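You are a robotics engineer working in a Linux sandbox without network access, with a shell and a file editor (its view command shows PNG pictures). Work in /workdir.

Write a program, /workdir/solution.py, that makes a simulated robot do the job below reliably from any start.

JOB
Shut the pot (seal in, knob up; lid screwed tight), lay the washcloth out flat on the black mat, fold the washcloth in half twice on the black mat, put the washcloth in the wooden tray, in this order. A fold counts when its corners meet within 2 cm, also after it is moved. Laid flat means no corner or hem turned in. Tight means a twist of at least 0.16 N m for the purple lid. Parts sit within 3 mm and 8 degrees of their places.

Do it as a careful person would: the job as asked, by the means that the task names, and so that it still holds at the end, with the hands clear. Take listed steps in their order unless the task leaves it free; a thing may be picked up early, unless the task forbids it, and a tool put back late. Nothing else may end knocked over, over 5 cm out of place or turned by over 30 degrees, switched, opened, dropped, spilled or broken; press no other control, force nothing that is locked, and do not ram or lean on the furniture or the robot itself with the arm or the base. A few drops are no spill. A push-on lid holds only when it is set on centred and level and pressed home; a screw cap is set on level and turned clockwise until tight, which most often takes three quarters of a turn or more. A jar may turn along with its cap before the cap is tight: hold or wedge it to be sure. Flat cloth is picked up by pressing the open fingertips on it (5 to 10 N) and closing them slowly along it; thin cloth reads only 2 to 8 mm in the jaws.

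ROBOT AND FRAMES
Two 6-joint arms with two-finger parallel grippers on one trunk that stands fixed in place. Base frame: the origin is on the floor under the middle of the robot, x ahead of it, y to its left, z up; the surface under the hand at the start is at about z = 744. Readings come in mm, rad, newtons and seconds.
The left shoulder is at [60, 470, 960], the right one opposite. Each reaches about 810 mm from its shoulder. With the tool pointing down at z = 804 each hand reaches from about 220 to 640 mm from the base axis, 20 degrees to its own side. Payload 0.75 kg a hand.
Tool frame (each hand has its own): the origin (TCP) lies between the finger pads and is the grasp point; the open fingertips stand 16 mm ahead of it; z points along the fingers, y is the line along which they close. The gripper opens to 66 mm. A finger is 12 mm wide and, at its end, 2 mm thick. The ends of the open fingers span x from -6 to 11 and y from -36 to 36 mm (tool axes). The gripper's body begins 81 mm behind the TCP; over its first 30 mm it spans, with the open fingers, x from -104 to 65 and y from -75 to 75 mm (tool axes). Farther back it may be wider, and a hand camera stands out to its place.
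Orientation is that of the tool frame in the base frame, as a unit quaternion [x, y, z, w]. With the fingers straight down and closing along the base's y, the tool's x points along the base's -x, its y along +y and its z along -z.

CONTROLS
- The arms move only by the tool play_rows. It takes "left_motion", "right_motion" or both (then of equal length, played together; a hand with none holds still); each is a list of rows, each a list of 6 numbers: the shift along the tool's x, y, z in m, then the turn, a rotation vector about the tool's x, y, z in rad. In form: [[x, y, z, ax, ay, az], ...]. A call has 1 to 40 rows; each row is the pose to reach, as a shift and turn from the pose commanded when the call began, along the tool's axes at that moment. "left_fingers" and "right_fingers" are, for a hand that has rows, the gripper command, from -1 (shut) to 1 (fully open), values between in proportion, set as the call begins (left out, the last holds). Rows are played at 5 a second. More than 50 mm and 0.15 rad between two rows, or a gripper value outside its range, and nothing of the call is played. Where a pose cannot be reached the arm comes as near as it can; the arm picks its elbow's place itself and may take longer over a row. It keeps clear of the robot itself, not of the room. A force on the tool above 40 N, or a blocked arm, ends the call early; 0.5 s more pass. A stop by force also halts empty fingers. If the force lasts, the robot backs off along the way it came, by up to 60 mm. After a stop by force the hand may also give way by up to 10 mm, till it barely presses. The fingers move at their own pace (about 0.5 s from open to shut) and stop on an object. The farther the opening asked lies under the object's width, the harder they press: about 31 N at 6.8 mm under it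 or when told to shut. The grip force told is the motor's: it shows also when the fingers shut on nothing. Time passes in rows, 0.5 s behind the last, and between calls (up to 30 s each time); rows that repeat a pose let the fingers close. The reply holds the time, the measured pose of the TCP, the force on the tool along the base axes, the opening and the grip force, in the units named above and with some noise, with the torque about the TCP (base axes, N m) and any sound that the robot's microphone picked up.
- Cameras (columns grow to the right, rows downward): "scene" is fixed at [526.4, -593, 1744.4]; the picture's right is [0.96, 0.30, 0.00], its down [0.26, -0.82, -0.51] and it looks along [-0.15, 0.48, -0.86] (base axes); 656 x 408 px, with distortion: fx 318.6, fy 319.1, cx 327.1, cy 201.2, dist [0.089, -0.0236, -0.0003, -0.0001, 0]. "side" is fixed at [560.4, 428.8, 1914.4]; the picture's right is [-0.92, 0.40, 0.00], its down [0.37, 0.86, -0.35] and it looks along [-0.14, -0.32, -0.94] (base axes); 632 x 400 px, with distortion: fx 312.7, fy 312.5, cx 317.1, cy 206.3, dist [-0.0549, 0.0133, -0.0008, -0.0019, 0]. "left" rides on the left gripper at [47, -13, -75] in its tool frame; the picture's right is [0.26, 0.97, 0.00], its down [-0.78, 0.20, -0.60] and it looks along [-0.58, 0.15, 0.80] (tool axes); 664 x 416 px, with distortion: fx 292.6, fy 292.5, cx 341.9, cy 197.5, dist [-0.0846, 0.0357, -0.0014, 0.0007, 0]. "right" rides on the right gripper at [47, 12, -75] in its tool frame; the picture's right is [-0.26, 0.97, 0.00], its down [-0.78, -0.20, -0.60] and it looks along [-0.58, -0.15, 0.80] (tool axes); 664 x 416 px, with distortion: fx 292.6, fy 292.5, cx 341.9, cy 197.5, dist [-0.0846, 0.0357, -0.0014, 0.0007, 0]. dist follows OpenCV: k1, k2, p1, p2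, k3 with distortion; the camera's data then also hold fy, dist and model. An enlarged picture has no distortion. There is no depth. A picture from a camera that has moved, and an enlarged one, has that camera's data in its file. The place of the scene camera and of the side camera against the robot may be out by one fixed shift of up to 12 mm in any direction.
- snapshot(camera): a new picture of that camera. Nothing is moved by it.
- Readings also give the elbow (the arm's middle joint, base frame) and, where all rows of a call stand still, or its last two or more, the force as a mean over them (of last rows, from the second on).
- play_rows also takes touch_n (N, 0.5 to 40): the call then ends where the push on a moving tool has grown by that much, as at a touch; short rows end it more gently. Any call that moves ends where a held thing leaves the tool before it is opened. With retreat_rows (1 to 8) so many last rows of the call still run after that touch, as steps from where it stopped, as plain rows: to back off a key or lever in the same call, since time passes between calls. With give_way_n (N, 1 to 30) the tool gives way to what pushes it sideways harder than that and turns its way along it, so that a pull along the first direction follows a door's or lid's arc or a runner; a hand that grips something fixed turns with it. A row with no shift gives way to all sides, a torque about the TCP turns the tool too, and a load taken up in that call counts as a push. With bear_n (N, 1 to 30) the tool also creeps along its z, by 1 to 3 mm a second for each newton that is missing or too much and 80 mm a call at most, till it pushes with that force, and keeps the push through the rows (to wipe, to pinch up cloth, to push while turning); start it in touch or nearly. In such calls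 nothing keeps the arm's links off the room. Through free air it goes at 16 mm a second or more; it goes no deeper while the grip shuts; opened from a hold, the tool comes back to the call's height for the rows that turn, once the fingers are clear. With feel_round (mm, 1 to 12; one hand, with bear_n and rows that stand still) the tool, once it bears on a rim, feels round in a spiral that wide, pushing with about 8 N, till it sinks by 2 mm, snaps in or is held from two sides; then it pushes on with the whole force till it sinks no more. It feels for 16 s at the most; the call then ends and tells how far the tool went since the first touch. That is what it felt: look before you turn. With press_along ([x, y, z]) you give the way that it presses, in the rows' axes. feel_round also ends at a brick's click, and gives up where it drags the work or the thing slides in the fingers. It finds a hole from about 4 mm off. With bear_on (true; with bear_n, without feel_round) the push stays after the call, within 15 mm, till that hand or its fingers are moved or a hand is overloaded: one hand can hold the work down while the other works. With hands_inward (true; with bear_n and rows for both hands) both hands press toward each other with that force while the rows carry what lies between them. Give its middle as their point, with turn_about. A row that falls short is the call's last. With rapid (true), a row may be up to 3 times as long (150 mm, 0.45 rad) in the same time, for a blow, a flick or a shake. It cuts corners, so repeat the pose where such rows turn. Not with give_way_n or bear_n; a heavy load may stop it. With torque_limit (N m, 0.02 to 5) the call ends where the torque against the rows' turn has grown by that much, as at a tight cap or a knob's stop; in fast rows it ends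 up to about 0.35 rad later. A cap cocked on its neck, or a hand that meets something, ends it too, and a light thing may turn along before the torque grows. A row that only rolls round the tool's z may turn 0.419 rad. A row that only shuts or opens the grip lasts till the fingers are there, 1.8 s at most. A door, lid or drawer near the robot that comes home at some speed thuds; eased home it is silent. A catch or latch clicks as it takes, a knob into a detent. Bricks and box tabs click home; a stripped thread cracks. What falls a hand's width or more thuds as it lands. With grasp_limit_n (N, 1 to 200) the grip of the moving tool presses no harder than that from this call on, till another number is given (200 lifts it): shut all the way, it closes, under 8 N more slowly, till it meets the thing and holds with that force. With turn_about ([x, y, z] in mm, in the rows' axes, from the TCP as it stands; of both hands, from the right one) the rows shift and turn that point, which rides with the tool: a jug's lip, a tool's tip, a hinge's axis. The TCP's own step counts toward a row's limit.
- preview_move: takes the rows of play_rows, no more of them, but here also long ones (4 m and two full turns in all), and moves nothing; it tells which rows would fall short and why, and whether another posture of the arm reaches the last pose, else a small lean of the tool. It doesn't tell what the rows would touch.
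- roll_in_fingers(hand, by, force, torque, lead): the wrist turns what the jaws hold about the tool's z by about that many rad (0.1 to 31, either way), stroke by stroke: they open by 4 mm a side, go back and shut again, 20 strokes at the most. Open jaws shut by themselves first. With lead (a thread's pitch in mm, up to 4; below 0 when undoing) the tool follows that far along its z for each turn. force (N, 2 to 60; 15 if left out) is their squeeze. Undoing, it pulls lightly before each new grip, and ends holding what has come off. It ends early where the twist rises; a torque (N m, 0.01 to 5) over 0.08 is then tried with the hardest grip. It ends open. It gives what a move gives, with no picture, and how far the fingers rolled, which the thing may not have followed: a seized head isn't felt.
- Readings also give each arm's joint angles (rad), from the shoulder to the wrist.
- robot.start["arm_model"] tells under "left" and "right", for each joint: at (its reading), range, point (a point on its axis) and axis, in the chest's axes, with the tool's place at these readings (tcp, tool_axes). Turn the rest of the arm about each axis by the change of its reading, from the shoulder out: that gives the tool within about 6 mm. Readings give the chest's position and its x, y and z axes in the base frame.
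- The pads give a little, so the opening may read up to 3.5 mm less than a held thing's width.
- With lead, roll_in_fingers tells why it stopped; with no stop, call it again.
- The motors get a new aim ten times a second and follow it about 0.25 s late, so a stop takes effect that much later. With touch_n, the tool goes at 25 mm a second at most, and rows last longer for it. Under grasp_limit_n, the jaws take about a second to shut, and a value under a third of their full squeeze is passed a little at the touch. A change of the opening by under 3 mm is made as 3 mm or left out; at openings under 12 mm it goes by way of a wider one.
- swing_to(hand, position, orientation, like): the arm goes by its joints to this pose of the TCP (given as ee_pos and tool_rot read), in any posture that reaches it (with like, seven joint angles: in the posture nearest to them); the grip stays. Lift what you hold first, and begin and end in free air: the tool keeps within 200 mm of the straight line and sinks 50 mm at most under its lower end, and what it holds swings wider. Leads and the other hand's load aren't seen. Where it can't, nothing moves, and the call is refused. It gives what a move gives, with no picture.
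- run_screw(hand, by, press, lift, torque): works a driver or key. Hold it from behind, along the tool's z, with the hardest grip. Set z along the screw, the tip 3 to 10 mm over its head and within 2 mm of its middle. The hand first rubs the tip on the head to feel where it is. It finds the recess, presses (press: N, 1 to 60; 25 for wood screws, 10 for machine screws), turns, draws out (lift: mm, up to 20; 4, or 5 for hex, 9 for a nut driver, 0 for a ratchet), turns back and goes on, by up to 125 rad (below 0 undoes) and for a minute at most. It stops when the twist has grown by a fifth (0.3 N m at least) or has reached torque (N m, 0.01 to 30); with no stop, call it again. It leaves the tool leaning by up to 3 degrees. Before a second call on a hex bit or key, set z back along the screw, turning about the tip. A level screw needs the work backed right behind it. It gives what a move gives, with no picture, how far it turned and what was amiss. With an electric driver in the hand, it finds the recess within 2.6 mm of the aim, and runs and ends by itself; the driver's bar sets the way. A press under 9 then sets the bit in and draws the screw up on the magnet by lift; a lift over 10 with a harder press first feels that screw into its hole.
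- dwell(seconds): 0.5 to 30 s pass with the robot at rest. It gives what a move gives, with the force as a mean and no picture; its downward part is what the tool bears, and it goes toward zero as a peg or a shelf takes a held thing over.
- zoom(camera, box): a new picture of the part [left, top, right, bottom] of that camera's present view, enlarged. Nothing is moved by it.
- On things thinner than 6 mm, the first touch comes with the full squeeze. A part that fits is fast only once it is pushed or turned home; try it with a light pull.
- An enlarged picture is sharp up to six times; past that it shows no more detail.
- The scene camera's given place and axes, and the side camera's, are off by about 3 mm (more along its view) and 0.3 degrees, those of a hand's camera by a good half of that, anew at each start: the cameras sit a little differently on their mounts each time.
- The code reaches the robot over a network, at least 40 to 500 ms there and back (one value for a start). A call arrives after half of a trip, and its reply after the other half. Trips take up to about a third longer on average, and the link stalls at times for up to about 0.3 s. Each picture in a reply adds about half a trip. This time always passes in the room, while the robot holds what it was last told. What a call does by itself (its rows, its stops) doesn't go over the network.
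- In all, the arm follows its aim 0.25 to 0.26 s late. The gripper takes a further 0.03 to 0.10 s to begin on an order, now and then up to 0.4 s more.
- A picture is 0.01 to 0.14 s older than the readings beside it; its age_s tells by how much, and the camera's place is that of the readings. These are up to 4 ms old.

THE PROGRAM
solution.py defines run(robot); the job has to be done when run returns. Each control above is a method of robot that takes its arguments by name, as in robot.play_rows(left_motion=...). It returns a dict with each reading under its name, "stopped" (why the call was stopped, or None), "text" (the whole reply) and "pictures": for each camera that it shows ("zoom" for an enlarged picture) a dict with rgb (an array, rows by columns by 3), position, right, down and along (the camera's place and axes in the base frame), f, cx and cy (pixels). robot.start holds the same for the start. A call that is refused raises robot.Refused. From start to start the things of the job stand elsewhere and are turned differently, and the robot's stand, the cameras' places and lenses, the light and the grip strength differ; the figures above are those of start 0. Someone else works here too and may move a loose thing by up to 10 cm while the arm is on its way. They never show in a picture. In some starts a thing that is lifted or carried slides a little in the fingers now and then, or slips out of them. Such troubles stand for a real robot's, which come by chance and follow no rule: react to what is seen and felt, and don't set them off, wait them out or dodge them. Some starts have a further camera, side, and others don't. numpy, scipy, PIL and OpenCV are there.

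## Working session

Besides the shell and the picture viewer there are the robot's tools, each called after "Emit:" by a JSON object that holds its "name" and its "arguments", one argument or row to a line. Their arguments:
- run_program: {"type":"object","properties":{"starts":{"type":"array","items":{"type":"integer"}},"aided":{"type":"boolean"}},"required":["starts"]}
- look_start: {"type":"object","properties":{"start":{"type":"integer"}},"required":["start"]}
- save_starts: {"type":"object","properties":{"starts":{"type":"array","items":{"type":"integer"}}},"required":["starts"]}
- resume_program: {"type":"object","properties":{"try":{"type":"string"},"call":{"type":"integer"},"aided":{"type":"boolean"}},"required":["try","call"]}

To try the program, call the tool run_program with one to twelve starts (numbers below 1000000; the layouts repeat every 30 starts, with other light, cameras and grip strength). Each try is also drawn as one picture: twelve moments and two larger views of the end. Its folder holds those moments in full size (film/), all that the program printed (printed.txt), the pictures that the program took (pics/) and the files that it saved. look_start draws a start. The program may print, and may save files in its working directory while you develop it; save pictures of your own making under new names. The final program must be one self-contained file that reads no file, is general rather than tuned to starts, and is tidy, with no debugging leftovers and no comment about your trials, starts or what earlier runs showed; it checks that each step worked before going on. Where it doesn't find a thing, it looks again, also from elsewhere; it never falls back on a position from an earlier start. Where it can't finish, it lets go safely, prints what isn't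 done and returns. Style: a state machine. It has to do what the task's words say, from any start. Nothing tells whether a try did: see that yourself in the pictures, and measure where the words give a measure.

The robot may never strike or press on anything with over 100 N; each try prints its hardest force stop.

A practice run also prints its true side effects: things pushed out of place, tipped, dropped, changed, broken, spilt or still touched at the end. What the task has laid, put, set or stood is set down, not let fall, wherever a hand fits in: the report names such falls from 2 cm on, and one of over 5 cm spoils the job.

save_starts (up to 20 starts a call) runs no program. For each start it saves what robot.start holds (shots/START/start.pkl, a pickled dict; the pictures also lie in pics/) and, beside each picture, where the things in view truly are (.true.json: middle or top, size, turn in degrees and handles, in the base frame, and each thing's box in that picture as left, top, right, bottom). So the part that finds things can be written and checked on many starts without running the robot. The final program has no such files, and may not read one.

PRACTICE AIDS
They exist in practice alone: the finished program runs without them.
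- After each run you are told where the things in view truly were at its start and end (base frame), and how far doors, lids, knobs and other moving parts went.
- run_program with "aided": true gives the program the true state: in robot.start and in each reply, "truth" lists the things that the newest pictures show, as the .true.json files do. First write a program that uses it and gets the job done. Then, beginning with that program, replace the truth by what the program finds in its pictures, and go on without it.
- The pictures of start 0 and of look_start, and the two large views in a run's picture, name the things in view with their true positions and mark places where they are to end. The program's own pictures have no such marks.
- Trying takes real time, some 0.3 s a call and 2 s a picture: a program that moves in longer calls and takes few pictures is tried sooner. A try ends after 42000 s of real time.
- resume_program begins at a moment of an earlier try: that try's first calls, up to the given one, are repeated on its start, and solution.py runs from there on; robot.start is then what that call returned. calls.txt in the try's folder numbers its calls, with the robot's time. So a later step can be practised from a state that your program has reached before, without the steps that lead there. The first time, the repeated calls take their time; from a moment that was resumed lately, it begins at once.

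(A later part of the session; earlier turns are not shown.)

```bash
cd /workdir && cat src/50_rounds.py src/55_pot.py exp/p4.py
```

```text
def edge_field(picture, blur):
    """Each edge's direction as a doubled angle, of length 1 along the edge's ridge."""
    colour = cv2.GaussianBlur(picture.colour, (0, 0), blur)
    gx, gy = (cv2.Sobel(colour, -1, *order) / 8 for order in ((1, 0), (0, 1)))
    strength = cv2.dilate((gx * gx + gy * gy).sum(axis=2), disc(1.5 * blur + 1)) + (0.02 / (blur + 0.8)) ** 2
    return np.dstack([(gx * gx - gy * gy).sum(axis=2), (2 * gx * gy).sum(axis=2)]) / strength[..., None]


class Round:
    """A round thing, known by the colour of its face and by level circles (radius, height over its foot)."""

    RING = at_height(heading(np.linspace(0, 2 * np.pi, 60, endpoint=False)).T, 0.0)

    def __init__(self, name, circles, face_height, has_colour):
        self.name, self.circles, self.face_height, self.has_colour = name, circles, face_height, has_colour
        self.radius, self.height = circles[0]

    def box(self, foot, margin):
        return np.concatenate([foot + self.RING * (self.radius + margin) + z * UP for z in (0, self.height)])

    def fit(self, picture, foot, reach, step, rise=0.0):
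        """The foot within reach, and within rise in height, at which the circles lie best on edges; how well they do."""
        sight = foot + self.height * UP - picture.pose.p
        field = edge_field(picture, max(0.6, 0.8 * step * picture.focal[0] / length(sight)))
        shifts = np.arange(-reach, reach + 0.01, step)
        x, y, z = np.meshgrid(shifts, shifts, np.arange(-rise, rise + 0.01, 2 * step))
        feet = foot + np.column_stack([x.ravel(), y.ravel(), 0 * z.ravel()]) + z.reshape(-1, 1) * sight / sight[2]
        score = -0.01 * np.abs(z.ravel())
        for radius, height in self.circles:
            circle = radius * self.RING + height * UP
            pixels = picture.project(foot + circle)
            nx, ny = across(unit(np.roll(pixels, 1, axis=0) - np.roll(pixels, -1, axis=0))).T
            found = np.nan_to_num(picture.sample(picture.project(feet[:, None] + circle), field))
            score += (found[..., 0] * (nx * nx - ny * ny) + found[..., 1] * 2 * nx * ny).mean(axis=1) / len(self.circles)
        return feet[np.argmax(score)], float(score.max())

    def coloured(self, picture, foot, has_colour=None):
        """The share of the face that has the thing's colour, or another."""
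        face = foot + self.face_height * UP + np.array([9, 12, 15])[:, None, None] * self.RING
        return float((has_colour or self.has_colour)(picture.sample(picture.project(face))).mean())

    def measure(self, picture, foot, reach=14.0, rise=0.0, held=False):
        """The foot's exact place in a close picture; None if the thing is not near there."""
        foot = self.fit(picture, foot, reach, 1.0, rise)[0]
        foot, score = self.fit(picture, foot, 1.5, 0.25, 2.0)
        log("measure", self.name, foot, round(score, 2), round(self.coloured(picture, foot), 2))  # DEV
        dump_round(self, picture, foot)  # DEV
        if held:
            return foot if score > 0.22 else None
        return foot if score > 0.4 and self.coloured(picture, foot) > 0.3 else None

    def spot(self, picture, plan, elsewhere=()):
        """The foot's place in a picture from afar, but for those ruled out; None if the thing does not show."""
        face = self.has_colour(plan.draw(picture, TABLE_Z + self.face_height)).astype(np.float32)
        inner, outer = (cv2.blur(face, (int(size / plan.step),) * 2) for size in (28, 90))
        likeness = inner - outer
        best, best_score = None, 0.45
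        for _ in range(6):
            cell = np.unravel_index(np.argmax(likeness), likeness.shape)
            if likeness[cell] < 0.25:
                break
            likeness[np.linalg.norm(plan.xy - plan.xy[cell], axis=2) < 35] = 0
            foot = self.fit(picture, at_height(plan.xy[cell], TABLE_Z), 15.0, 1.5)[0]
            foot, score = self.fit(picture, foot, 1.5, 0.5)
            _DEV.setdefault('spots', []).append((foot, score, self.coloured(picture, foot)))  # DEV
            if (score > best_score and self.coloured(picture, foot) > 0.6
                    and all(length(foot - place) > 25 for place in elsewhere)):
                best, best_score = foot, score
        return best


def is_white(colour):
    return (np.abs(colour[..., 0] + 0.42) < 0.21) & (np.abs(colour[..., 1]) < 0.12) & (colour[..., 2] > -0.75)


def is_purple(colour):
    return colour[..., 1] < -0.17


def is_butter(colour):
    return (np.abs(colour[..., 0] + 0.9) < 0.27) & (np.abs(colour[..., 1] - 0.08) < 0.12)


SEAL = Round("seal", ((20.6, 2.0),), 2.0, is_white)
LID = Round("lid", ((26.9, 21.0),), 21.0, is_purple)
POT = Round("pot", ((24.3, 52.0), (21.0, 50.5)), 43.0, lambda colour: is_white(colour) | is_butter(colour))
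CAPPED_POT = Round("capped pot", ((26.9, 66.0),), 66.0, is_purple)


class PotWork:
    """Finds, carries and fits the pot's parts with the left hand."""

    TRAVEL_Z = TABLE_Z + 105
    # Where to look, from the mat's middle.
    SEARCH = ((-110, 330), (-110, 520), (-110, 140), (90, 330), (90, 520), (90, 140), (-200, 420), (-110, -40))
    # From the TCP to where the camera sees the pot past a held part.
    ASIDE = np.array([28.0, 72.0, 0.0])
    KNOB_WIDTH, KNOB_HEIGHT, SEAL_DEPTH = 12.4, 12.0, 6.0
    LID_WIDTH, LID_DEPTH, THREAD_PITCH = 55.0, 5.0, 4.0
    SPREAD, TIGHT = 38.0, 0.2
    ROOM_TO_TURN = 105.0

    def __init__(self, rig, mat):
        self.rig, self.mat, self.arm = rig, mat, rig.left
        self.overviews = []
        self.pot = None
        self.taken_from = None

    def travel(self, pose, opening=None):
        """Up, across above everything on the table, and down to pose."""
        high = [end.shifted(max(0.0, self.TRAVEL_Z - end.tip[2]) * UP) for end in (self.arm.pose, pose)]
        halfway = self.axes_between(*high)
        return self.rig.move({self.arm: [high[0], halfway, high[1], pose]}, rest=2,
                             openings=None if opening is None else {self.arm: opening})

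    def axes_between(self, first, second):
        """Halfway from one pose to the other, turning the way that the wrist can."""
        middle = (first.p + second.p) / 2
        return Pose(middle, tool_axes(self.arm.azimuth(middle) + (self.roll(first) + self.roll(second)) / 2))

    def roll(self, pose):
        """The hand's yaw from the arm's own heading."""
        return wrap(bearing(pose.R[:, 1]) - np.pi / 2 - self.arm.azimuth(pose.p))

    def sightings(self, part):
        """Places where the part seems to stand: first in the pictures at hand, then in new ones."""
        plan, tried = Plan(self.mat.place([30, 280]), [300, 380], 2), []
        for source in self.overviews[::-1][:3] + [self.mat.place(place) for place in self.SEARCH]:
            if not isinstance(source, Picture):
                self.rig.move({self.arm: [lifted(self.arm, 860), watch_pose(self.arm, source, 400)]},
                              speed=200, rest=2, openings={self.arm: FULL_OPENING})
                source = self.rig.look(self.arm.name)
                self.overviews.append(source)
            foot = part.spot(source, plan, tried)
            log("spot", part.name, foot)  # DEV
            if foot is not None:
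                tried.append(foot)
                yield foot, source

    def grip_axes(self, part, foot, picture=None):
        """The hand's axes that keep it clear of the walls, and the fingers clear of what the picture shows."""
        around = np.array([[x, side * (part.radius + y), 0.0]
                           for x in (-12, 0, 12) for y in range(6, 46, 4) for side in (-1, 1)])
        for tilt in (0.0, -0.15, -0.3, -0.45):
            choices = []
            for change in np.arange(-2.4, 2.41, 0.1):
                yaw, cost = self.arm.azimuth(foot) + change, 0.3 * abs(change)
                if picture is not None:
                    colour = picture.sample(picture.project(foot + around @ tool_axes(yaw).T)[None])
                    cost += 4 * (~(is_table(colour) | (colour[..., 2] < -0.3) & ~is_purple(colour))).mean()
                if self.arm.reaches(Pose.with_tip(foot, tool_axes(yaw, tilt))):
                    choices.append((cost, yaw))
            if choices:
                log("grip yaw", np.degrees(min(choices)[1]), "tilt", tilt, "cost", min(choices)[0])  # DEV
                return tool_axes(min(choices)[1], tilt)
        raise Trouble(f"the {part.name} is out of reach")

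    def measure(self, part, foot, **options):
        self.close_up = self.rig.look_at(self.arm.name, part.box(foot, 14))
        return part.measure(self.close_up, foot, **options)

    def hover(self, part, known=None):
        """Brings the open hand over the part, trying a known place first; returns the part's exact place."""
        for foot, picture in chain([] if known is None else [(known, None)], self.sightings(part)):
            above = foot + (part.height + 30) * UP
            if length(self.arm.pose.tip - above) > 12 or self.arm.opening < FULL_OPENING - 5:
                self.travel(Pose.with_tip(above, self.grip_axes(part, foot, picture)), FULL_OPENING)
            foot = self.measure(part, at_height(foot, TABLE_Z), rise=2.0)
            if foot is not None:
                return foot
        raise Trouble(f"the {part.name} was not found")

    def grasp(self, foot, axes, clear_height, grip_height, width):
        """Shuts the fingers on a round thing at grip_height over its foot; returns the foot in the tool frame."""
        arm, rig = self.arm, self.rig
        grip = Pose.with_tip(foot + grip_height * UP, axes)
        above = grip.shifted((clear_height - grip_height + 6) * UP)
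        rig.move({arm: [self.axes_between(arm.pose, above.shifted(20 * UP)), above.shifted(20 * UP), above]},
                 speed=100, rest=2, openings={arm: width + 18})
        if rig.settle(arm, grip, 2.0, speed=50) or arm.pose.p[2] - grip.p[2] > 4:
            raise Trouble("the fingers came down on something")
        rig.shut([arm])
        log("   shut", arm.opening)  # DEV
        if abs(arm.opening + 1.5 - width) > 4:
            raise Trouble("the fingers did not close on the part")
        return arm.pose.R.T @ (foot - arm.pose.p)

    def pick(self, part, grip_height, width):
        held = self.grasp(self.hover(part), self.arm.pose.R, part.height, grip_height, width)
        self.taken_from = self.arm.pose
        return held

    def let_go(self, opening=FULL_OPENING):
        self.rig.ease([self.arm])
        self.rig.still([self.arm], 2, {self.arm: opening})
        self.rig.move({self.arm: self.arm.pose.shifted(42 * UP)}, speed=80, rest=1)
        self.taken_from = None

    def put_back(self):
        """Sets a part that is still in the fingers down where it was taken."""
        if self.taken_from is not None and self.arm.opening > 6:
            self.travel(self.taken_from.shifted(25 * UP))
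            self.rig.move({self.arm: self.taken_from}, speed=30, rest=1, touching=True)
        self.let_go(min(FULL_OPENING, self.arm.opening + 12))

    def bring(self, part, held):
        """Carries the held part to just over the pot; returns the pose in which its foot is level with the rim."""
        arm, rig = self.arm, self.rig
        start = arm.pose.R
        for change in sorted(np.arange(-2.4, 2.41, 0.1), key=abs):
            axes = turn((arm.azimuth(self.pot) + change - bearing(-start[:, 0])) * UP) @ start
            over = Pose(self.pot + (POT.height + 22) * UP - axes @ held, axes)
            aside = over.shifted(-at_height(axes @ self.ASIDE, 0.0))
            if arm.reaches(over.shifted(-40 * UP)) and arm.reaches(aside):
                break
        else:
            raise Trouble("the pot is out of reach")
        if self.travel(aside):
            raise Trouble(f"the {part.name} did not get to the pot")
        foot = self.measure(part, arm.pose.p + arm.pose.R @ held, reach=6.0, rise=6.0, held=True)
        if foot is None:
            raise Trouble(f"the {part.name} does not sit in the fingers")
        log("held", held, arm.pose.R.T @ (foot - arm.pose.p))  # DEV
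        held = arm.pose.R.T @ (foot - arm.pose.p)
        pot = self.measure(POT, self.pot)
        if pot is None:
            raise Trouble("the pot has moved")
        self.pot = pot
        level = Pose(pot + POT.height * UP - axes @ held, axes)
        rig.move({arm: [level.shifted(22 * UP), level.shifted(8 * UP)]}, speed=80, rest=2)
        if rig.settle(arm, level.shifted(3 * UP), speed=40):
            raise Trouble(f"the {part.name} did not get to the pot")
        return level

    def find_open_pot(self):
        """Looks into the pot; True if the seal is not in it."""
        self.pot = self.hover(POT, self.pot)
        return POT.coloured(self.close_up, self.pot, is_butter) > POT.coloured(self.close_up, self.pot, is_white)

    def insert_seal(self):
        level = self.bring(SEAL, self.pick(SEAL, 4.5, self.KNOB_WIDTH))
        seat = level.shifted(-self.SEAL_DEPTH * UP)
        self.rig.move({self.arm: seat}, speed=25, rest=1, touching=True)
        self.rig.press(self.arm, seat, 16)
        self.let_go(24)

    def press_seal(self):
        """Presses on the knob with the shut fingers and so feels whether the seal is home."""
        arm, rig = self.arm, self.rig
        top = self.pot + (POT.height - self.SEAL_DEPTH + self.KNOB_HEIGHT) * UP
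        touch = nip_pose(top, arm.pose.R)
        rig.move({arm: touch.shifted(12 * UP)}, speed=80, rest=2, openings={arm: 0})
        rig.settle(arm, touch.shifted(6 * UP), 1.8, speed=40)
        rig.press(arm, touch, 34)
        rise = arm.pose.p[2] - touch.p[2]
        log("knob rise", rise)  # DEV
        self.let_go(0)
        if rise > 3.2:
            raise Trouble("the seal is not home")

    def make_room(self):
        """Shifts the pot from a wall that would keep the hand from turning."""
        shift = at_height(np.minimum(self.arm.walls - self.ROOM_TO_TURN - self.pot[:2], 0.0), 0.0)
        if length(shift) > 5:
            self.grasp(self.hover(POT, self.pot), self.arm.pose.R, POT.height + 8, 28.0, self.LID_WIDTH - 1)
            start = self.arm.pose
            self.rig.move({self.arm: [start.shifted(4 * UP), start.shifted(shift + 4 * UP), start.shifted(shift)]},
                          speed=50, rest=2)
            self.let_go()
            self.pot = self.hover(POT, self.pot + shift)

    def set_lid_on(self):
        level = self.bring(LID, self.pick(LID, 6.0, self.LID_WIDTH))
        seat = level.shifted(-self.LID_DEPTH * UP)
        self.rig.move({self.arm: seat}, speed=25, rest=1, touching=True)
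        self.rig.press(self.arm, seat, 10)
        log("lid rise", self.arm.pose.p[2] - seat.p[2])  # DEV
        if self.arm.pose.p[2] - seat.p[2] > 2.8:
            raise Trouble("the lid did not go over the neck")
        self.let_go()

    def free_rolls(self, tip):
        """The longest run of angles from the arm's own heading, clockwise, at which the hand has room."""
        runs = [[]]
        for change in np.arange(2.4, -2.41, -0.12):
            if self.arm.reaches(Pose.with_tip(tip, tool_axes(self.arm.azimuth(tip) + change))):
                runs[-1].append(change)
            else:
                runs.append([])
        if max(map(len, runs)) < 5:
            raise Trouble("there is no room to turn the lid")
        return max(runs, key=len)

    def turn_lid(self):
        """One clockwise stroke with the spread fingertips on the lid, pressing so that the pot stays.

        Returns how far it turned and whether the lid came tight."""
        arm, rig = self.arm, self.rig
        self.pot = self.hover(CAPPED_POT, self.pot)
        top = self.pot + CAPPED_POT.height * UP
        rolls = self.free_rolls(top)
        touch = Pose.with_tip(top, tool_axes(arm.azimuth(top) + rolls[0]))
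        above = touch.shifted(25 * UP)
        rig.move({arm: [self.axes_between(arm.pose, above), above]}, openings={arm: self.SPREAD})
        rig.settle(arm, touch.shifted(6 * UP), 1.5, speed=50)
        if rig.press(arm, touch, 34):
            raise Trouble("the fingertips did not come to bear on the lid")
        pushed, first = arm.aim, self.roll(arm.pose)
        path = [Pose(pushed.p - self.THREAD_PITCH * angle / (2 * np.pi) * UP, pushed.R @ turn(angle * UP))
                for angle in rolls[0] - np.array(rolls[1:])]
        z0 = arm.pose.tip[2]  # DEV
        stopped = rig.play({arm: path}, touching=True, torque_limit=self.TIGHT)
        turned = first - self.roll(arm.pose)
        log("stroke", np.degrees(turned), arm.force, arm.moment * 100, z0, arm.pose.tip - self.pot)  # DEV
        self.pot = at_height(arm.pose.tip, TABLE_Z)
        self.let_go(self.SPREAD)
        return turned, "torque" in (stopped or "")


def tr(rig,*names):
    for n in names: t=TRUTH[n]; log('  T',n[-4:],t['centre'],'yaw',t['yaw'],'tilt',t['tilt'],t['foot_top_z'])
def main(robot):
    rig,mat=begin(robot); L,R=rig.arms; W=PotWork(rig,mat); POTN='body butter pot'
    W.find_open_pot(); W.make_room()
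    for k in range(3):
        try:
            if W.find_open_pot(): W.insert_seal()
            if not W.find_open_pot(): W.press_seal(); break
        except Trouble as t: log('TROUBLE',t); W.put_back()
    tr(rig,POTN,'white seal')
    for k in range(3):
        try: W.pot=W.hover(POT,W.pot); W.set_lid_on(); break
        except Trouble as t: log('TROUBLE',t); W.put_back()
    checkpoint('on',(rig,mat,W)); n=0
    for k in range(5):
        try: turned,tight=W.turn_lid()
        except Trouble as t: log('TROUBLE',t); W.put_back(); continue
        rig.look('left'); tr(rig,POTN,'purple lid'); n+=tight; log('   rel',(TRUTH['purple lid']['yaw']-TRUTH[POTN]['yaw'])%360)
        if n==2: break
    log('end',W.hover(CAPPED_POT,W.pot)); park(rig,[L]); checkpoint('pot',(rig,mat))
```

```bash
cd /workdir && cat src/60_clothview.py src/65_clothmoves.py src/dev.py exp/base.py
```

```text
CLOTH_SIDE = 300.0
CLOTH_Z = MAT_Z + 1.5
FIRST_STRIPE, STRIPE_PITCH = 30.0, 60.0


def yellowness(colour):
    return -0.5 * colour[..., 0] + 2 * colour[..., 1]


def cloth_masks(colour, step):
    """Where a plan shows cloth, and where it shows the cloth's white stripes."""
    yellow = cv2.morphologyEx((yellowness(colour) > 0.62).astype(np.uint8), cv2.MORPH_OPEN, disc(2 / step))
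    white = (colour[..., 2] > -0.05) & (colour[..., 0] < -0.2) & (cv2.dilate(yellow, disc(10 / step)) > 0)
    cloth = cv2.morphologyEx(yellow | white, cv2.MORPH_CLOSE, disc(7 / step))
    return cv2.morphologyEx(cloth, cv2.MORPH_OPEN, disc(2 / step)) > 0, (cloth > 0) & (yellow == 0)


def fit_line(points):
    """A point on the line, its direction from the first point to the last, and the largest miss."""
    middle = points.mean(axis=0)
    direction = np.linalg.svd(points - middle)[2][0]
    direction = direction * np.sign(direction @ (points[-1] - points[0]) + 1e-9)
    return middle, direction, np.abs((points - middle) @ across(direction)).max()


def crossing(a, along_a, b, along_b):
    return a + along_a * ((b - a) @ across(along_b)) / (along_a @ across(along_b) + 1e-9)


class Corner:
    """A sharp bend of the cloth's outline. Its score tells how much it is like a flat corner of the hem."""

    def __init__(self, view, index):
        lines = [fit_line(view.along(index, way * np.arange(8, 41, 2))) for way in (1, -1)]
        self.index = index
        self.legs = np.array([line[1] for line in lines])
        self.angle = np.arccos(np.clip(self.legs[0] @ self.legs[1], -1, 1))
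        self.inward = unit(self.legs.sum(axis=0))
        self.place = crossing(*lines[0][:2], *lines[1][:2])
        if length(self.place - view.outline[index]) > 10:
            self.place = view.outline[index]
        self.hems = [view.straight_run(index, way) for way in (1, -1)]
        square = abs(self.angle - np.pi / 2) < 0.3 and max(line[2] for line in lines) < 3.5
        self.score = max(self.pattern(view, *legs) for legs in (self.legs, self.legs[::-1])) if square else 0.0

    def pattern(self, view, along, other):
        """The share of a stripe along one hem that is white, less the share of white beside it."""
        def white(offsets):
            places = self.place + np.arange(6, 43, 4)[:, None, None] * along + np.array(offsets)[:, None] * other
            return view.at(view.stripes, places).mean()

        return max(white(stripe + np.array([-2, 0, 2])) - 2 * white(stripe + np.array([-21, -17, -13, 13, 17]))
                   for stripe in FIRST_STRIPE + np.array([-3, 0, 3]))


class ClothView:
    """The cloth as several pictures show it from above."""

    def __init__(self, plan, pictures, z=CLOTH_Z):
        self.plan = plan
        seen = np.array([plan.draw(picture, z, picture.hidden) < 0.5 for picture in pictures])
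        masks, stripes = np.swapaxes([cloth_masks(plan.draw(picture, z), plan.step) for picture in pictures], 0, 1)
        self.stripes = ((stripes & seen).sum(axis=0) / np.maximum(seen.sum(axis=0), 1)).astype(np.float32)
        self.unseen = cv2.dilate((~seen.any(axis=0)).astype(np.float32), disc(4 / plan.step))
        mask = (masks & seen).any(axis=0) & (masks | ~seen).all(axis=0)
        contours = cv2.findContours(mask.astype(np.uint8), cv2.RETR_EXTERNAL, cv2.CHAIN_APPROX_NONE)[0]
        contour = max(contours, key=cv2.contourArea, default=None)
        self.area = 0.0 if contour is None else cv2.contourArea(contour) * plan.step ** 2
        self.found = self.area > 1200
        if self.found:
            self.mask = cv2.drawContours(np.zeros(plan.shape, np.uint8), [contour], -1, 1, -1) > 0
            self.middle = plan.xy[self.mask].mean(axis=0)
            self.trace(plan.place(contour[:, 0]))
            self.corners = [Corner(self, index) for index in self.bends()]
        dump_view(self, pictures, seen, z)  # DEV

    def trace(self, points):
        """The outline, a point every 2 mm, anticlockwise."""
        if (across(points - self.middle) * (np.roll(points, -1, axis=0) - points)).sum() < 0:
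            points = points[::-1]
        points = np.mean([np.roll(points, k, axis=0) for k in range(-1, 2)], axis=0)
        run = np.r_[0, np.cumsum(np.linalg.norm(np.diff(points, axis=0, append=points[:1]), axis=1))]
        marks = np.arange(0, run[-1], 2.0)
        self.outline = np.column_stack([np.interp(marks, run[:-1], c, period=run[-1]) for c in points.T])
        self.clear = self.at(self.unseen, self.outline[None])[0] < 0.5

    def at(self, image, places):
        cells = self.plan.cell(places).astype(np.float32)
        return cv2.remap(image, cells[..., 0], cells[..., 1], cv2.INTER_LINEAR, borderMode=cv2.BORDER_REPLICATE)

    def along(self, index, distance):
        return self.outline[(index + np.round(np.asarray(distance) / 2).astype(int)) % len(self.outline)]

    def bends(self):
        """Where the outline is in clear view and turns outwards most sharply."""
        ahead = unit(np.roll(self.outline, -10, axis=0) - self.outline)
        behind = unit(self.outline - np.roll(self.outline, 10, axis=0))
        bend = np.arctan2((across(behind) * ahead).sum(axis=1), (behind * ahead).sum(axis=1))
        near = range(-10, 11)
        sharpest = bend >= np.max([np.roll(bend, k) for k in near], axis=0)
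        return np.flatnonzero(sharpest & (bend > 0.8) & np.all([np.roll(self.clear, k) for k in near], axis=0))

    def straight_run(self, index, way):
        """How far the outline runs on from a corner without a kink."""
        for distance in range(24, int(CLOTH_SIDE), 6):
            first, last = (self.along(index, way * np.array([start, start + 16])) for start in (8, distance))
            if (unit(first[1] - first[0]) @ unit(last[1] - last[0]) < 0.9
                    or not self.clear[(index + way * (distance + 16) // 2) % len(self.clear)]):
                break
        return distance + 6

    @property
    def true_corners(self):
        return [corner for corner in self.corners if corner.score > 0.5] if self.found else []


def nip_offset(axes):
    """From the TCP to where the fingertips meet the table: their lower corner if the hand leans."""
    lean = np.clip(-axes[2, 0] / 0.25, 0, 1)
    return axes @ [2.5 + 7 * lean, 0, FINGER_TIP]


def nip_pose(nip, axes):
    return Pose(nip - nip_offset(axes), axes)


def nip_of(pose):
    return pose.p + nip_offset(pose.R)


def carry_pose(arm, tip, yaw, least_tilt=0.0):
    """Fingertips at tip, swung out from the shoulder no more than reach demands; drawn in if need be."""
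    tip = np.array(tip, float)
    for _ in range(40):
        for tilt in np.arange(least_tilt, 1.6, 0.03):
            pose = nip_pose(tip, tool_axes(yaw, tilt, arm.azimuth(tip)))
            if arm.reaches(pose, arm.STRETCH - 5):
                pose.yaw = yaw
                return pose
        tip = tip - 8 * at_height(heading(arm.azimuth(tip)), 0.0)
    raise Trouble(f"the {arm.name} hand cannot carry the cloth there")


def pinch_pose(arm, tip, yaw, freedom=0.0):
    """Both fingertips level at tip, closing across yaw give or take freedom; None if out of reach."""
    best, best_cost = None, np.inf
    azimuth = arm.azimuth(tip)
    for change in np.arange(-freedom, freedom + 0.01, 0.1) if freedom else [0.0]:
        turned = azimuth + wrap(yaw + change - azimuth, np.pi)
        for tilt in np.arange(0.0, 0.85, 0.04):
            pose = nip_pose(tip, tool_axes(turned, tilt))
            if arm.reaches(pose):
                cost = 2 * tilt ** 2 + change ** 2
                if cost < best_cost:
                    best, best_cost = pose, cost
                    best.yaw = turned
                break
    return best


def watch_pose(arm, target, distance=540.0):
    """The camera sees target between the open fingers, from as steeply above as it can."""
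    target = at_height(target, MAT_Z)
    azimuth = arm.azimuth(target)
    sight = unit([0, 0, FINGER_TIP] - arm.mount.p)
    side = unit(np.cross(sight, np.cross([0, 1, 0], sight)))
    for slant in np.arange(0.2, 1.3, 0.04):
        aimed = tool_axes(azimuth, slant)
        axes = aimed @ np.array([np.cross(side, sight), side, sight])
        pose = Pose(target - distance * aimed[:, 2] - axes @ arm.mount.p, axes)
        if arm.reaches(pose, arm.STRETCH - 15):
            break
    return pose


def aim_pose(arm, eye, target):
    """The camera stands at eye and sees target between the open fingers."""
    sight = unit([0, 0, FINGER_TIP] - arm.mount.p)
    side = unit(np.cross(sight, np.cross([0, 1, 0], sight)))
    line = unit(target - eye)
    axes = tool_axes(bearing(line), np.arccos(-line[2])) @ np.array([np.cross(side, sight), side, sight])
    return Pose(eye - axes @ arm.mount.p, axes)


def hanging_length(picture, tip):
    """How far the cloth hangs down from tip; 0 if it does not."""
    step = 2.0
    sideways = at_height(across(unit((tip - picture.pose.p)[:2])), 0.0)
    drops, offsets = np.arange(0, tip[2] - MAT_Z, step), np.arange(-200, 201, step)
    pixels = picture.project(tip - drops[:, None, None] * UP + offsets[:, None] * sideways)
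    cloth = cloth_masks(picture.sample(pixels), step)[0]
    labels = cv2.connectedComponents(cloth.astype(np.uint8))[1]
    below = labels[(drops > 20) & (drops < 120)][:, np.abs(offsets) < 50]
    dump('hang', picture.sample(pixels, picture.rgb.astype(np.float32)) * (0.6 + 0.4 * cloth[..., None]))  # DEV
    if (below > 0).mean() < 0.15:
        return 0.0
    return float(drops[(labels == np.bincount(below[below > 0]).argmax()).any(axis=1)].max())


import pickle, time, io, traceback  # DEV
np.set_printoptions(precision=1, suppress=True, linewidth=220)  # DEV
_DEV = dict(calls=0, t=0.0, truth={}, f=None, quiet=False, t0=time.time())  # DEV
TRUTH = _DEV['truth']  # DEV
def log(*a):  # DEV
    if _DEV['quiet']: print(*a); return  # DEV
    if _DEV['f'] is None: _DEV['f'] = open('log.txt', 'w')  # DEV
    a = [round(float(x), 2) if isinstance(x, (float, np.floating)) else x for x in a]  # DEV
    print('[%d %.0fs]' % (_DEV['calls'], _DEV['t']), *a, file=_DEV['f'], flush=True)  # DEV
def note_reply(control, args, r):  # DEV
    _DEV['reply'] = r; _DEV['calls'] += 1; _DEV['t'] = r.get('time', _DEV['t'])  # DEV
    for t in r.get('truth') or []: TRUTH[t['name']] = t  # DEV
    if r.get('stopped'): log('   stopped:', r['stopped'])  # DEV
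    extra = {k: v for k, v in r.items() if not (k in ('stopped', 'text', 'time', 'truth', 'pictures', 'taken', 'arm_model', 'stops so far') or k.startswith(('left_', 'right_', 'chest')) or 'joints allow' in k or 'of its own' in k)}  # DEV
    if extra: log('   told:', extra)  # DEV
def note_picture(camera, p):  # DEV
    d = {k: v for k, v in vars(p).items() if k not in ('rgb', 'colour', 'hidden')}  # DEV
    d = {k: (v.p, v.R) if isinstance(v, Pose) else v for k, v in d.items()}  # DEV
    p.number = _DEV['calls']  # DEV
    _DEV.setdefault('pics', {})[_DEV['calls']] = dict(d, camera=camera, truth=dict(TRUTH), rgb=cv2.imencode('.png', p.rgb)[1] if _DEV.get('keep') else None, hidden=cv2.imencode('.png', (p.hidden > .5).astype(np.uint8))[1] if _DEV.get('keep') else None)  # DEV
def keep(name, value):  # DEV
    pickle.dump(value, open(name + '.pkl', 'wb'))  # DEV
def dump(name, rgb):  # DEV
    if not _DEV['quiet']: cv2.imwrite('d%03d_%s.jpg' % (_DEV['calls'], name), np.nan_to_num(rgb).astype(np.uint8)[..., ::-1])  # DEV
def finish_dev():  # DEV
    keep('pics', _DEV.get('pics', {})); keep('lags', _DEV.get('lags', [])); log('real seconds', time.time() - _DEV['t0'])  # DEV
def checkpoint(name, thing):  # DEV
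    import copyreg  # DEV
    class P(pickle.Pickler):  # DEV
        def persistent_id(self, o):  # DEV
            if o is _DEV.get('robot'): return 'robot'  # DEV
            if isinstance(o, type) and globals().get(o.__name__) is o and o.__module__ == Pose.__module__: return o.__name__  # DEV
    P(open('ck_%s.pkl' % name, 'wb')).dump((thing, _DEV['calls'], dict(TRUTH))); log('checkpoint', name)  # DEV
def restore(path):  # DEV
    class U(pickle.Unpickler):  # DEV
        def persistent_load(self, i): return _DEV.get('robot') if i == 'robot' else globals()[i]  # DEV
    thing, _DEV['calls'], t = U(open(path, 'rb')).load(); TRUTH.update(t)  # DEV
    return thing  # DEV
def dump_view(v, pictures, seen, z):  # DEV
    plan = v.plan; ims = [np.nan_to_num(plan.draw(p, z, p.rgb.astype(np.float32))) * (0.4 + 0.6 * s[..., None]) for p, s in zip(pictures, seen)]  # DEV
    ims = [np.ascontiguousarray(i.astype(np.uint8)) for i in ims]  # DEV
    if v.found:  # DEV
        for im in ims:  # DEV
            cv2.polylines(im, [plan.cell(v.outline).round().astype(np.int32)], True, (255, 0, 0), 1)  # DEV
            for c in v.corners:  # DEV
                q = plan.cell(c.place).astype(int).tolist(); cv2.circle(im, q, 4, (0, 255, 0) if c.score > .5 else (255, 0, 255), 1)  # DEV
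                cv2.putText(im, '%.1f' % c.score, (q[0] + 5, q[1]), 0, .35, (255, 255, 255))  # DEV
        x = plan.cell(v.outline); a = np.maximum(x.min(0).astype(int) - 30, 0); b = x.max(0).astype(int) + 30  # DEV
        ims = [i[a[1]:b[1], a[0]:b[0]] for i in ims]  # DEV
        log('view area %.2f' % (v.area / 90000), [(c.place.round().astype(int).tolist(), int(np.degrees(c.angle)), round(float(c.score), 1), c.hems) for c in v.corners])  # DEV
    v.image = np.hstack(ims); dump('view', v.image)  # DEV
def dump_round(part, picture, foot):  # DEV
    im = picture.rgb.copy()  # DEV
    for r, h in part.circles:  # DEV
        for q in picture.project(foot + r * part.RING + h * UP)[::2]: cv2.circle(im, tuple(q.round().astype(int).tolist()), 1, (0, 255, 0), -1)  # DEV
    _DEV['round'] = im; dump(part.name.replace(' ', '_'), im)  # DEV
def note_lag(arm, lag, end, path, bad):  # DEV
    e = np.linalg.lstsq(arm.jacobian(arm.reading), arm.reading.twist_to(end), rcond=None)[0]  # DEV
    _DEV.setdefault('lags', []).append(dict(n=_DEV['calls'], arm=arm.name, old=arm.lag, new=lag, e=e, rows=len(path), rest=sum(p is path[-1] for p in path) - 1, bad=bool(bad) or bool(arm.strain.any()), p=arm.reading.p, q=_DEV['reply'].get(arm.name + '_joint angles')))  # DEV
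def begin(robot):
    _DEV['robot']=robot; _DEV['keep']=True
    rig=Rig(robot); note_reply('start',{},robot.start); _DEV['calls']=0
    mat=find_mat(rig.first['scene']); calibrate_arms(rig,mat); park(rig)
    for a in rig.arms: a.walls=mat.centre+[305,655]
    rig.off=np.r_[mat.centre-TRUTH['black mat']['top'][:2],0] if TRUTH else np.zeros(3)
    return rig,mat
def resume(robot,V):
    _DEV['robot']=robot; _DEV['keep']=True
    out=restore('/workdir/runs/%s.pkl'%V['ck'])
    for a in out[0].arms:
        if not hasattr(a,'strain'): a.strain=np.zeros(6)
    return out
def corners(rig): return np.array(TRUTH['washcloth']['own_corners'])+rig.off
def logcloth(rig):
    if TRUTH: log('cloth',corners(rig).round(0).astype(int).tolist(),'open',TRUTH['washcloth']['lies_open'],'top',TRUTH['washcloth']['top_z'])
def st(tag,*arms):
    for a in arms: log(tag,a.name,'nip',nip_of(a.pose),'F',a.force,'open',a.opening)
def see(rig,centre,half=230,zs=(744,),cams=('scene',),name='see'):
    box=np.array([[centre[0]+a*half,centre[1]+b*half,z] for a in(-1,1) for b in(-1,1) for z in zs])
    P=[rig.look_at(c,box) for c in cams]
    dump(name,np.hstack([p.rgb for p in P])); logcloth(rig)
    return P
def watch(rig,arms,target,half=(280,320),distance=540):
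    rig.move({a:[within_reach(a,Pose(at_height(a.pose.p,max(a.pose.p[2],860)),a.pose.R)),watch_pose(a,target,distance)] for a in arms},speed=200,rest=2,openings={a:66 for a in arms})
    P=[rig.look(a.name) for a in arms]; logcloth(rig)
    return ClothView(Plan(target,half,1.5),P)
def pinch(rig,goals,opening=44,force=6):
    rig.move({a:[within_reach(a,P.shifted([0,0,90])),P.shifted([0,0,20]),P.shifted([0,0,8])] for a,P in goals.items()},openings={a:opening for a in goals})
    for a in goals:
        d=(a.pose.R.T@-UP).tolist(); log('goal',nip_of(goals[a]),'yaw',np.degrees(goals[a].yaw),'tilt',np.degrees(np.arccos(-goals[a].R[2,2])))
        rig.still([a],5,bear_n=force,press_along=d); st('bear',a)
        rig.still([a],3,{a:0},bear_n=force,press_along=d,grasp_limit_n=30); st('shut',a)
        a.yaw=goals[a].yaw
def lead(rig,tracks,speed=150,**kw):
    goals={}
    for a,tr in tracks.items():
        goals[a]=[]; t0,y0=nip_of(a.pose),a.yaw
        for tip,yaw in tr:
            for i in range(1,5): goals[a].append(carry_pose(a,t0+(tip-t0)*i/4,y0+(yaw-y0)*i/4))
            t0,y0=np.array(tip),yaw
        a.yaw=y0
    return rig.move(goals,speed=speed,**kw)
def release(rig,arms,w=40):
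    rig.still(arms,2,{a:w for a in arms})
def run(robot):
    try: main(robot)
    except Exception: log(traceback.format_exc()); print('EXC')
    finally: finish_dev()
def variant():
    import glob,os
    Q=eval(open('/workdir/queue.txt').read()); first=Q[0]
    n=len(set(os.path.basename(d)[:3] for d in glob.glob('/workdir/runs/*') if os.path.basename(d)[:3]>=first and os.path.exists(d+'/log.txt') and os.path.realpath(d)!=os.path.realpath('.')))
    log('variant',n,Q[1+n],os.getcwd()); return Q[1+n]
def close_up(rig,points,name,half=45,cams=('scene','side')):
    ims=[]
    for p in points:
        box=np.array([[p[0]+a*half,p[1]+b*half,z] for a in(-1,1) for b in(-1,1) for z in (744,790)])
        for c in cams: ims.append(cv2.resize(rig.look_at(c,box).rgb[:,120:540],(280,277)))
    dump(name,np.hstack(ims)); logcloth(rig)
def mismatch(rig):
    c=corners(rig); a=[c[0]-c[1],c[3]-c[2]]; b=[c[0]-c[3],c[1]-c[2]]
    log('MISMATCH',np.round(min(a,b,key=lambda t:np.abs(t).sum())).tolist(),'all',np.linalg.norm(c[:,None]-c,axis=2).max())
def arc(a,e,y1,h):
    s=nip_of(a.pose); tr=[]
    for u in np.linspace(0,np.pi,7)[1:]:
        k=(1-np.cos(u))/2; tr.append((s+(e-s)*k+UP*h*np.sin(u),a.yaw+(y1-a.yaw)*k))
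    return tr
def extreme(v,d): return v.outline[np.argmax(v.outline@np.array(d,float))]
def scoop(rig,a,corner,inward,deep=24,out=10,roll=0.1,force=4,freedom=0.3,step=6,z=746):
    """inner finger stays deep inside corner"""
    w=deep+out; I=corner+deep*inward
    P=pinch_pose(a,at_height(I,z),bearing(inward)+np.pi/2,freedom); c=across(heading(P.yaw)); c=c*np.sign(c@inward); a.yaw=P.yaw
    axes=turn(roll*at_height(-across(c),0.))@P.R
    def at(w,z): return Pose(at_height(I-c*w/2,z)-nip_offset(P.R)+FINGER_TIP*(P.R[:,2]-axes[:,2]),axes)
    G=at(w,z); nip=lambda: a.pose.tip+nip_offset(P.R)-FINGER_TIP*P.R[:,2]
    rig.move({a:[within_reach(a,G.shifted([0,0,70])),G.shifted([0,0,25]),G.shifted([0,0,10])]},openings={a:w},rest=1)
    log('scoop',a.name,'I',I,'yaw',np.degrees(P.yaw),'tilt',np.degrees(np.arccos(-P.R[2,2])),'err',nip()[:2]-(I-c*w/2),nip()[2])
    d=(a.pose.R.T@-UP).tolist()
    rig.still([a],5,bear_n=force,press_along=d)
    tr=[]
    while True:
        n=nip(); tr.append((round(a.opening),round((n[:2]+c*a.opening/2-I)@c,1),round((n[:2]-I)@across(c),1),round(n[2]-744,1),round(a.force[2])))
        if w==0: break
        w=w-step if w-step>=12 else 0
        e=np.clip((I-c*w/2-n[:2])@c,-3,9)*c
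        row=np.r_[a.reading.R.T@at_height(e,0.)/1000,0,0,0].tolist()
        rig.call('play_rows',**{a.name+'_motion':[row]*(1 if w else 3),a.name+'_fingers':2*w/66-1},bear_n=force,press_along=d,grasp_limit_n=30)
    log('  (open,inner drift,side,z,F)',[tuple(float(x) for x in t) for t in tr],a.opening)
def peek(rig,arms,name):
    dump(name,np.hstack([cv2.resize(rig.look(a.name).rgb,(498,312)) for a in arms])); logcloth(rig)
def own(rig,a,half=32):
    t=a.pose.tip; box=np.array([t+a.pose.R@[x*half*.6,y*half,0] for x in(-1,1) for y in(-1,1)])
    return cv2.resize(rig.look_at(a.name,box).rgb,(332,208))
def side(rig,b,t,half=35):
    box=np.array([t+[x*half,y*half,z] for x in(-1,1) for y in(-1,1) for z in(-5,20)])
    return cv2.resize(rig.look_at(b,box).rgb,(332,208))
def scoop2(rig,a,edge,inward,deep=16,out=8,roll=0.1,force=7,slide=1.0,freedom=0.0,z=746,film=None,cam='scene',R=None):
    w=deep+out; C=edge+(deep-w/2)*inward
    P=pinch_pose(a,at_height(C,z),bearing(inward)+np.pi/2,freedom); c=across(heading(P.yaw)); c=c*np.sign(c@inward); a.yaw=P.yaw
    axes=turn(roll*at_height(-across(c),0.))@P.R
    G=Pose(at_height(C,z)-nip_offset(P.R)+FINGER_TIP*(P.R[:,2]-axes[:,2]),axes); nip=lambda: a.pose.tip+nip_offset(P.R)-FINGER_TIP*P.R[:,2]
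    def rec(tag):
        n=nip(); log('  ',tag,'open',a.opening,'in %.1f side %.1f z %.1f'%((n[:2]-edge)@c,(n[:2]-edge)@across(c),n[2]-744),'roll %.3f'%(a.pose.R[2,1]*np.sign(a.pose.R[:2,1]@c)),'F',a.force)
        if film is not None: film.append(np.vstack([own(rig,a),side(rig,cam,at_height(edge,744))])); logcloth(rig)
    rig.move({a:[within_reach(a,G.shifted([0,0,70])),G.shifted([0,0,25]),G.shifted([0,0,9])]},openings={a:w},rest=1)
    log('scoop',a.name,edge,'yaw',np.degrees(P.yaw),'tilt',np.degrees(np.arccos(-P.R[2,2])))
    d=(a.pose.R.T@-UP).tolist()
    rig.still([a],5,bear_n=force,press_along=d); rec('landed')
    s=slide*w/2
    if s:
        goal=nip()[:2]+s*c
        row=np.r_[a.reading.R.T@at_height((s+1.5)*c,0.)/1000,0,0,0]
        rig.call('play_rows',**{a.name+'_motion':[(row*k).tolist() for k in(.33,.67,1,1)]},bear_n=force,press_along=d); rec('slid')
    rig.still([a],3,{a:0},bear_n=force,press_along=d,grasp_limit_n=30); rec('shut')
    return (nip()[:2]-edge)@c
def mid_edge(v,p,d):
    """outline point on the line through p along d, farthest along d"""
    k=np.abs((v.outline-p)@across(d))<3; q=v.outline[k]; return p+d*((q-p)@d).max()

def land(rig,goals,openings,force):
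    rig.move({a:[within_reach(a,G.shifted([0,0,70])),G.shifted([0,0,30]),a.pushing(G,UP*12),a.pushing(G,UP*5)] for a,G in goals.items()},openings=openings,rest=1)
    rig.move({a:[a.pushing(G,UP*2),G,a.pushing(G,-UP*(force[a] if isinstance(force,dict) else force))] for a,G in goals.items()},speed=30,rest=1,touching=True)
def shut(rig,arms,limit=30,rows=3):
    aims={a:a.reading.twisted(a.strain) for a in arms}
    rig.still(arms,rows,{a:0 for a in arms},grasp_limit_n=limit)
    for a in arms: a.strain=a.reading.twist_to(aims[a])
def scoop3(rig,a,edge,inward,deep=16,out=8,roll=0.1,force=7,freedom=0.0,z=745,film=None,cam='scene',limit=30):
    w=deep+out; C=edge+(deep-w/2)*inward
    P=pinch_pose(a,at_height(C,z),bearing(inward)+np.pi/2,freedom); c=across(heading(P.yaw)); c=c*np.sign(c@inward); a.yaw=P.yaw
    axes=turn(roll*at_height(-across(c),0.))@P.R
    G=Pose(at_height(C,z)-nip_offset(P.R)+FINGER_TIP*(P.R[:,2]-axes[:,2]),axes); nip=lambda: a.pose.tip+nip_offset(P.R)-FINGER_TIP*P.R[:,2]
    def rec(tag):
        n=nip(); log('  ',tag,'open',a.opening,'in %.1f side %.1f z %.1f'%((n[:2]-edge)@c,(n[:2]-edge)@across(c),n[2]-744),'roll %.3f'%(a.pose.R[2,1]*np.sign(a.pose.R[:2,1]@c)),'F',a.force)
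        if film is not None: film.append(np.vstack([own(rig,a),side(rig,cam,at_height(edge,744))])); logcloth(rig)
    log('scoop',a.name,edge,'yaw',np.degrees(P.yaw),'tilt',np.degrees(np.arccos(-P.R[2,2])))
    land(rig,{a:G},{a:w},force); rec('landed')
    shut(rig,[a],limit); rec('shut')
    return (nip()[:2]-edge)@c
def rolled(a,point,inward,roll,w,flip=None):
    """pose with the outer fingertip's face at point"""
    az=a.azimuth(point); yaw=az+wrap(bearing(inward)+np.pi/2-az,np.pi) if flip is None else bearing(inward)+flip*np.pi/2
    axes=turn(roll*at_height(-across(inward),0.))@tool_axes(yaw)
    y=axes[:,1]*np.sign(axes[:2,1]@inward)
    P=Pose(point+y*w/2+UP*2*np.sin(roll)-axes@[2.5,0,FINGER_TIP],axes); P.yaw=yaw
    return P
def dustpan(rig,a,edge,inward,roll=.5,w=24,sweep=16,sink=.4,film=None,cam='scene',flip=None,ref=None,speed=20,stages=1):
    def at(d,z,w=w): return rolled(a,at_height(edge+d*inward,z),inward,roll,w,flip)
    def lip():
        P=a.pose; y=P.R[:,1]*np.sign(P.R[:2,1]@inward); return P.p+P.R@[2.5,0,FINGER_TIP]-y*a.opening/2-UP*2*np.sin(roll)
    def rec(tag,pic=True):
        n=lip(); log('  ',tag,'open',a.opening,'in %.1f side %.1f z %.1f'%((n[:2]-edge)@inward,(n[:2]-edge)@across(inward),n[2]-744),'F',a.force)
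        if film is not None and pic: film.append(np.vstack([own(rig,a,26),side(rig,cam,at_height(edge+10*inward,744),26)])); logcloth(rig)
    G=rolled(a,at_height(edge-20*inward if ref is None else ref,744),inward,roll,w,flip); a.yaw=G.yaw
    land(rig,{a:G},{a:w},4); rec('touch',0); z=lip()[2]; w=a.opening
    rig.move({a:[at(-30,z+9,w),at(-42,z+7,w),at(-20,z+2,w)]},speed=60,rest=1); rec('runup',0)
    rig.move({a:[at(-6,z-sink,w)]},speed=speed,rest=1,touching=True); rec('down',0)
    for k in range(1,stages+1):
        rig.move({a:[at(-6+(sweep+6)*k/stages,z-sink,w)]},speed=speed,rest=1,touching=True,touch_n=14); rec('swept')
    S=at(sweep,z+1,3)
    rig.play({a:[S]*4},{a:0},touching=True,grasp_limit_n=30); rec('shut')
    return (nip_of(a.pose)[:2]-edge)@inward
def lean_pose(arm,nip,yaw,roll=0.0,towards=0.0):
    nip=np.array(nip,float); base=tool_axes(yaw,roll,towards); az=arm.azimuth(nip)
    for tilt in np.arange(0,1.3,0.03):
        P=nip_pose(nip,turn(tilt*np.array([np.sin(az),-np.cos(az),0.]))@base)
        if arm.reaches(P,arm.STRETCH-5): return P
    raise Trouble('lean %s'%nip)
def trace(rig,arm,pts,speed=100,n=3,**kw):
    """pts rows: x,y,z,yaw,roll,towards"""
    pts=np.array(pts,float); G=[]
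    for p,q in zip(pts,pts[1:]):
        m=max(1,int(length(q[:3]-p[:3])/40))
        G+=[lean_pose(arm,r[:3],*r[3:]) for r in np.linspace(p,q,m+1)[1:]]
    return rig.move({arm:G},speed=speed,**kw)
```

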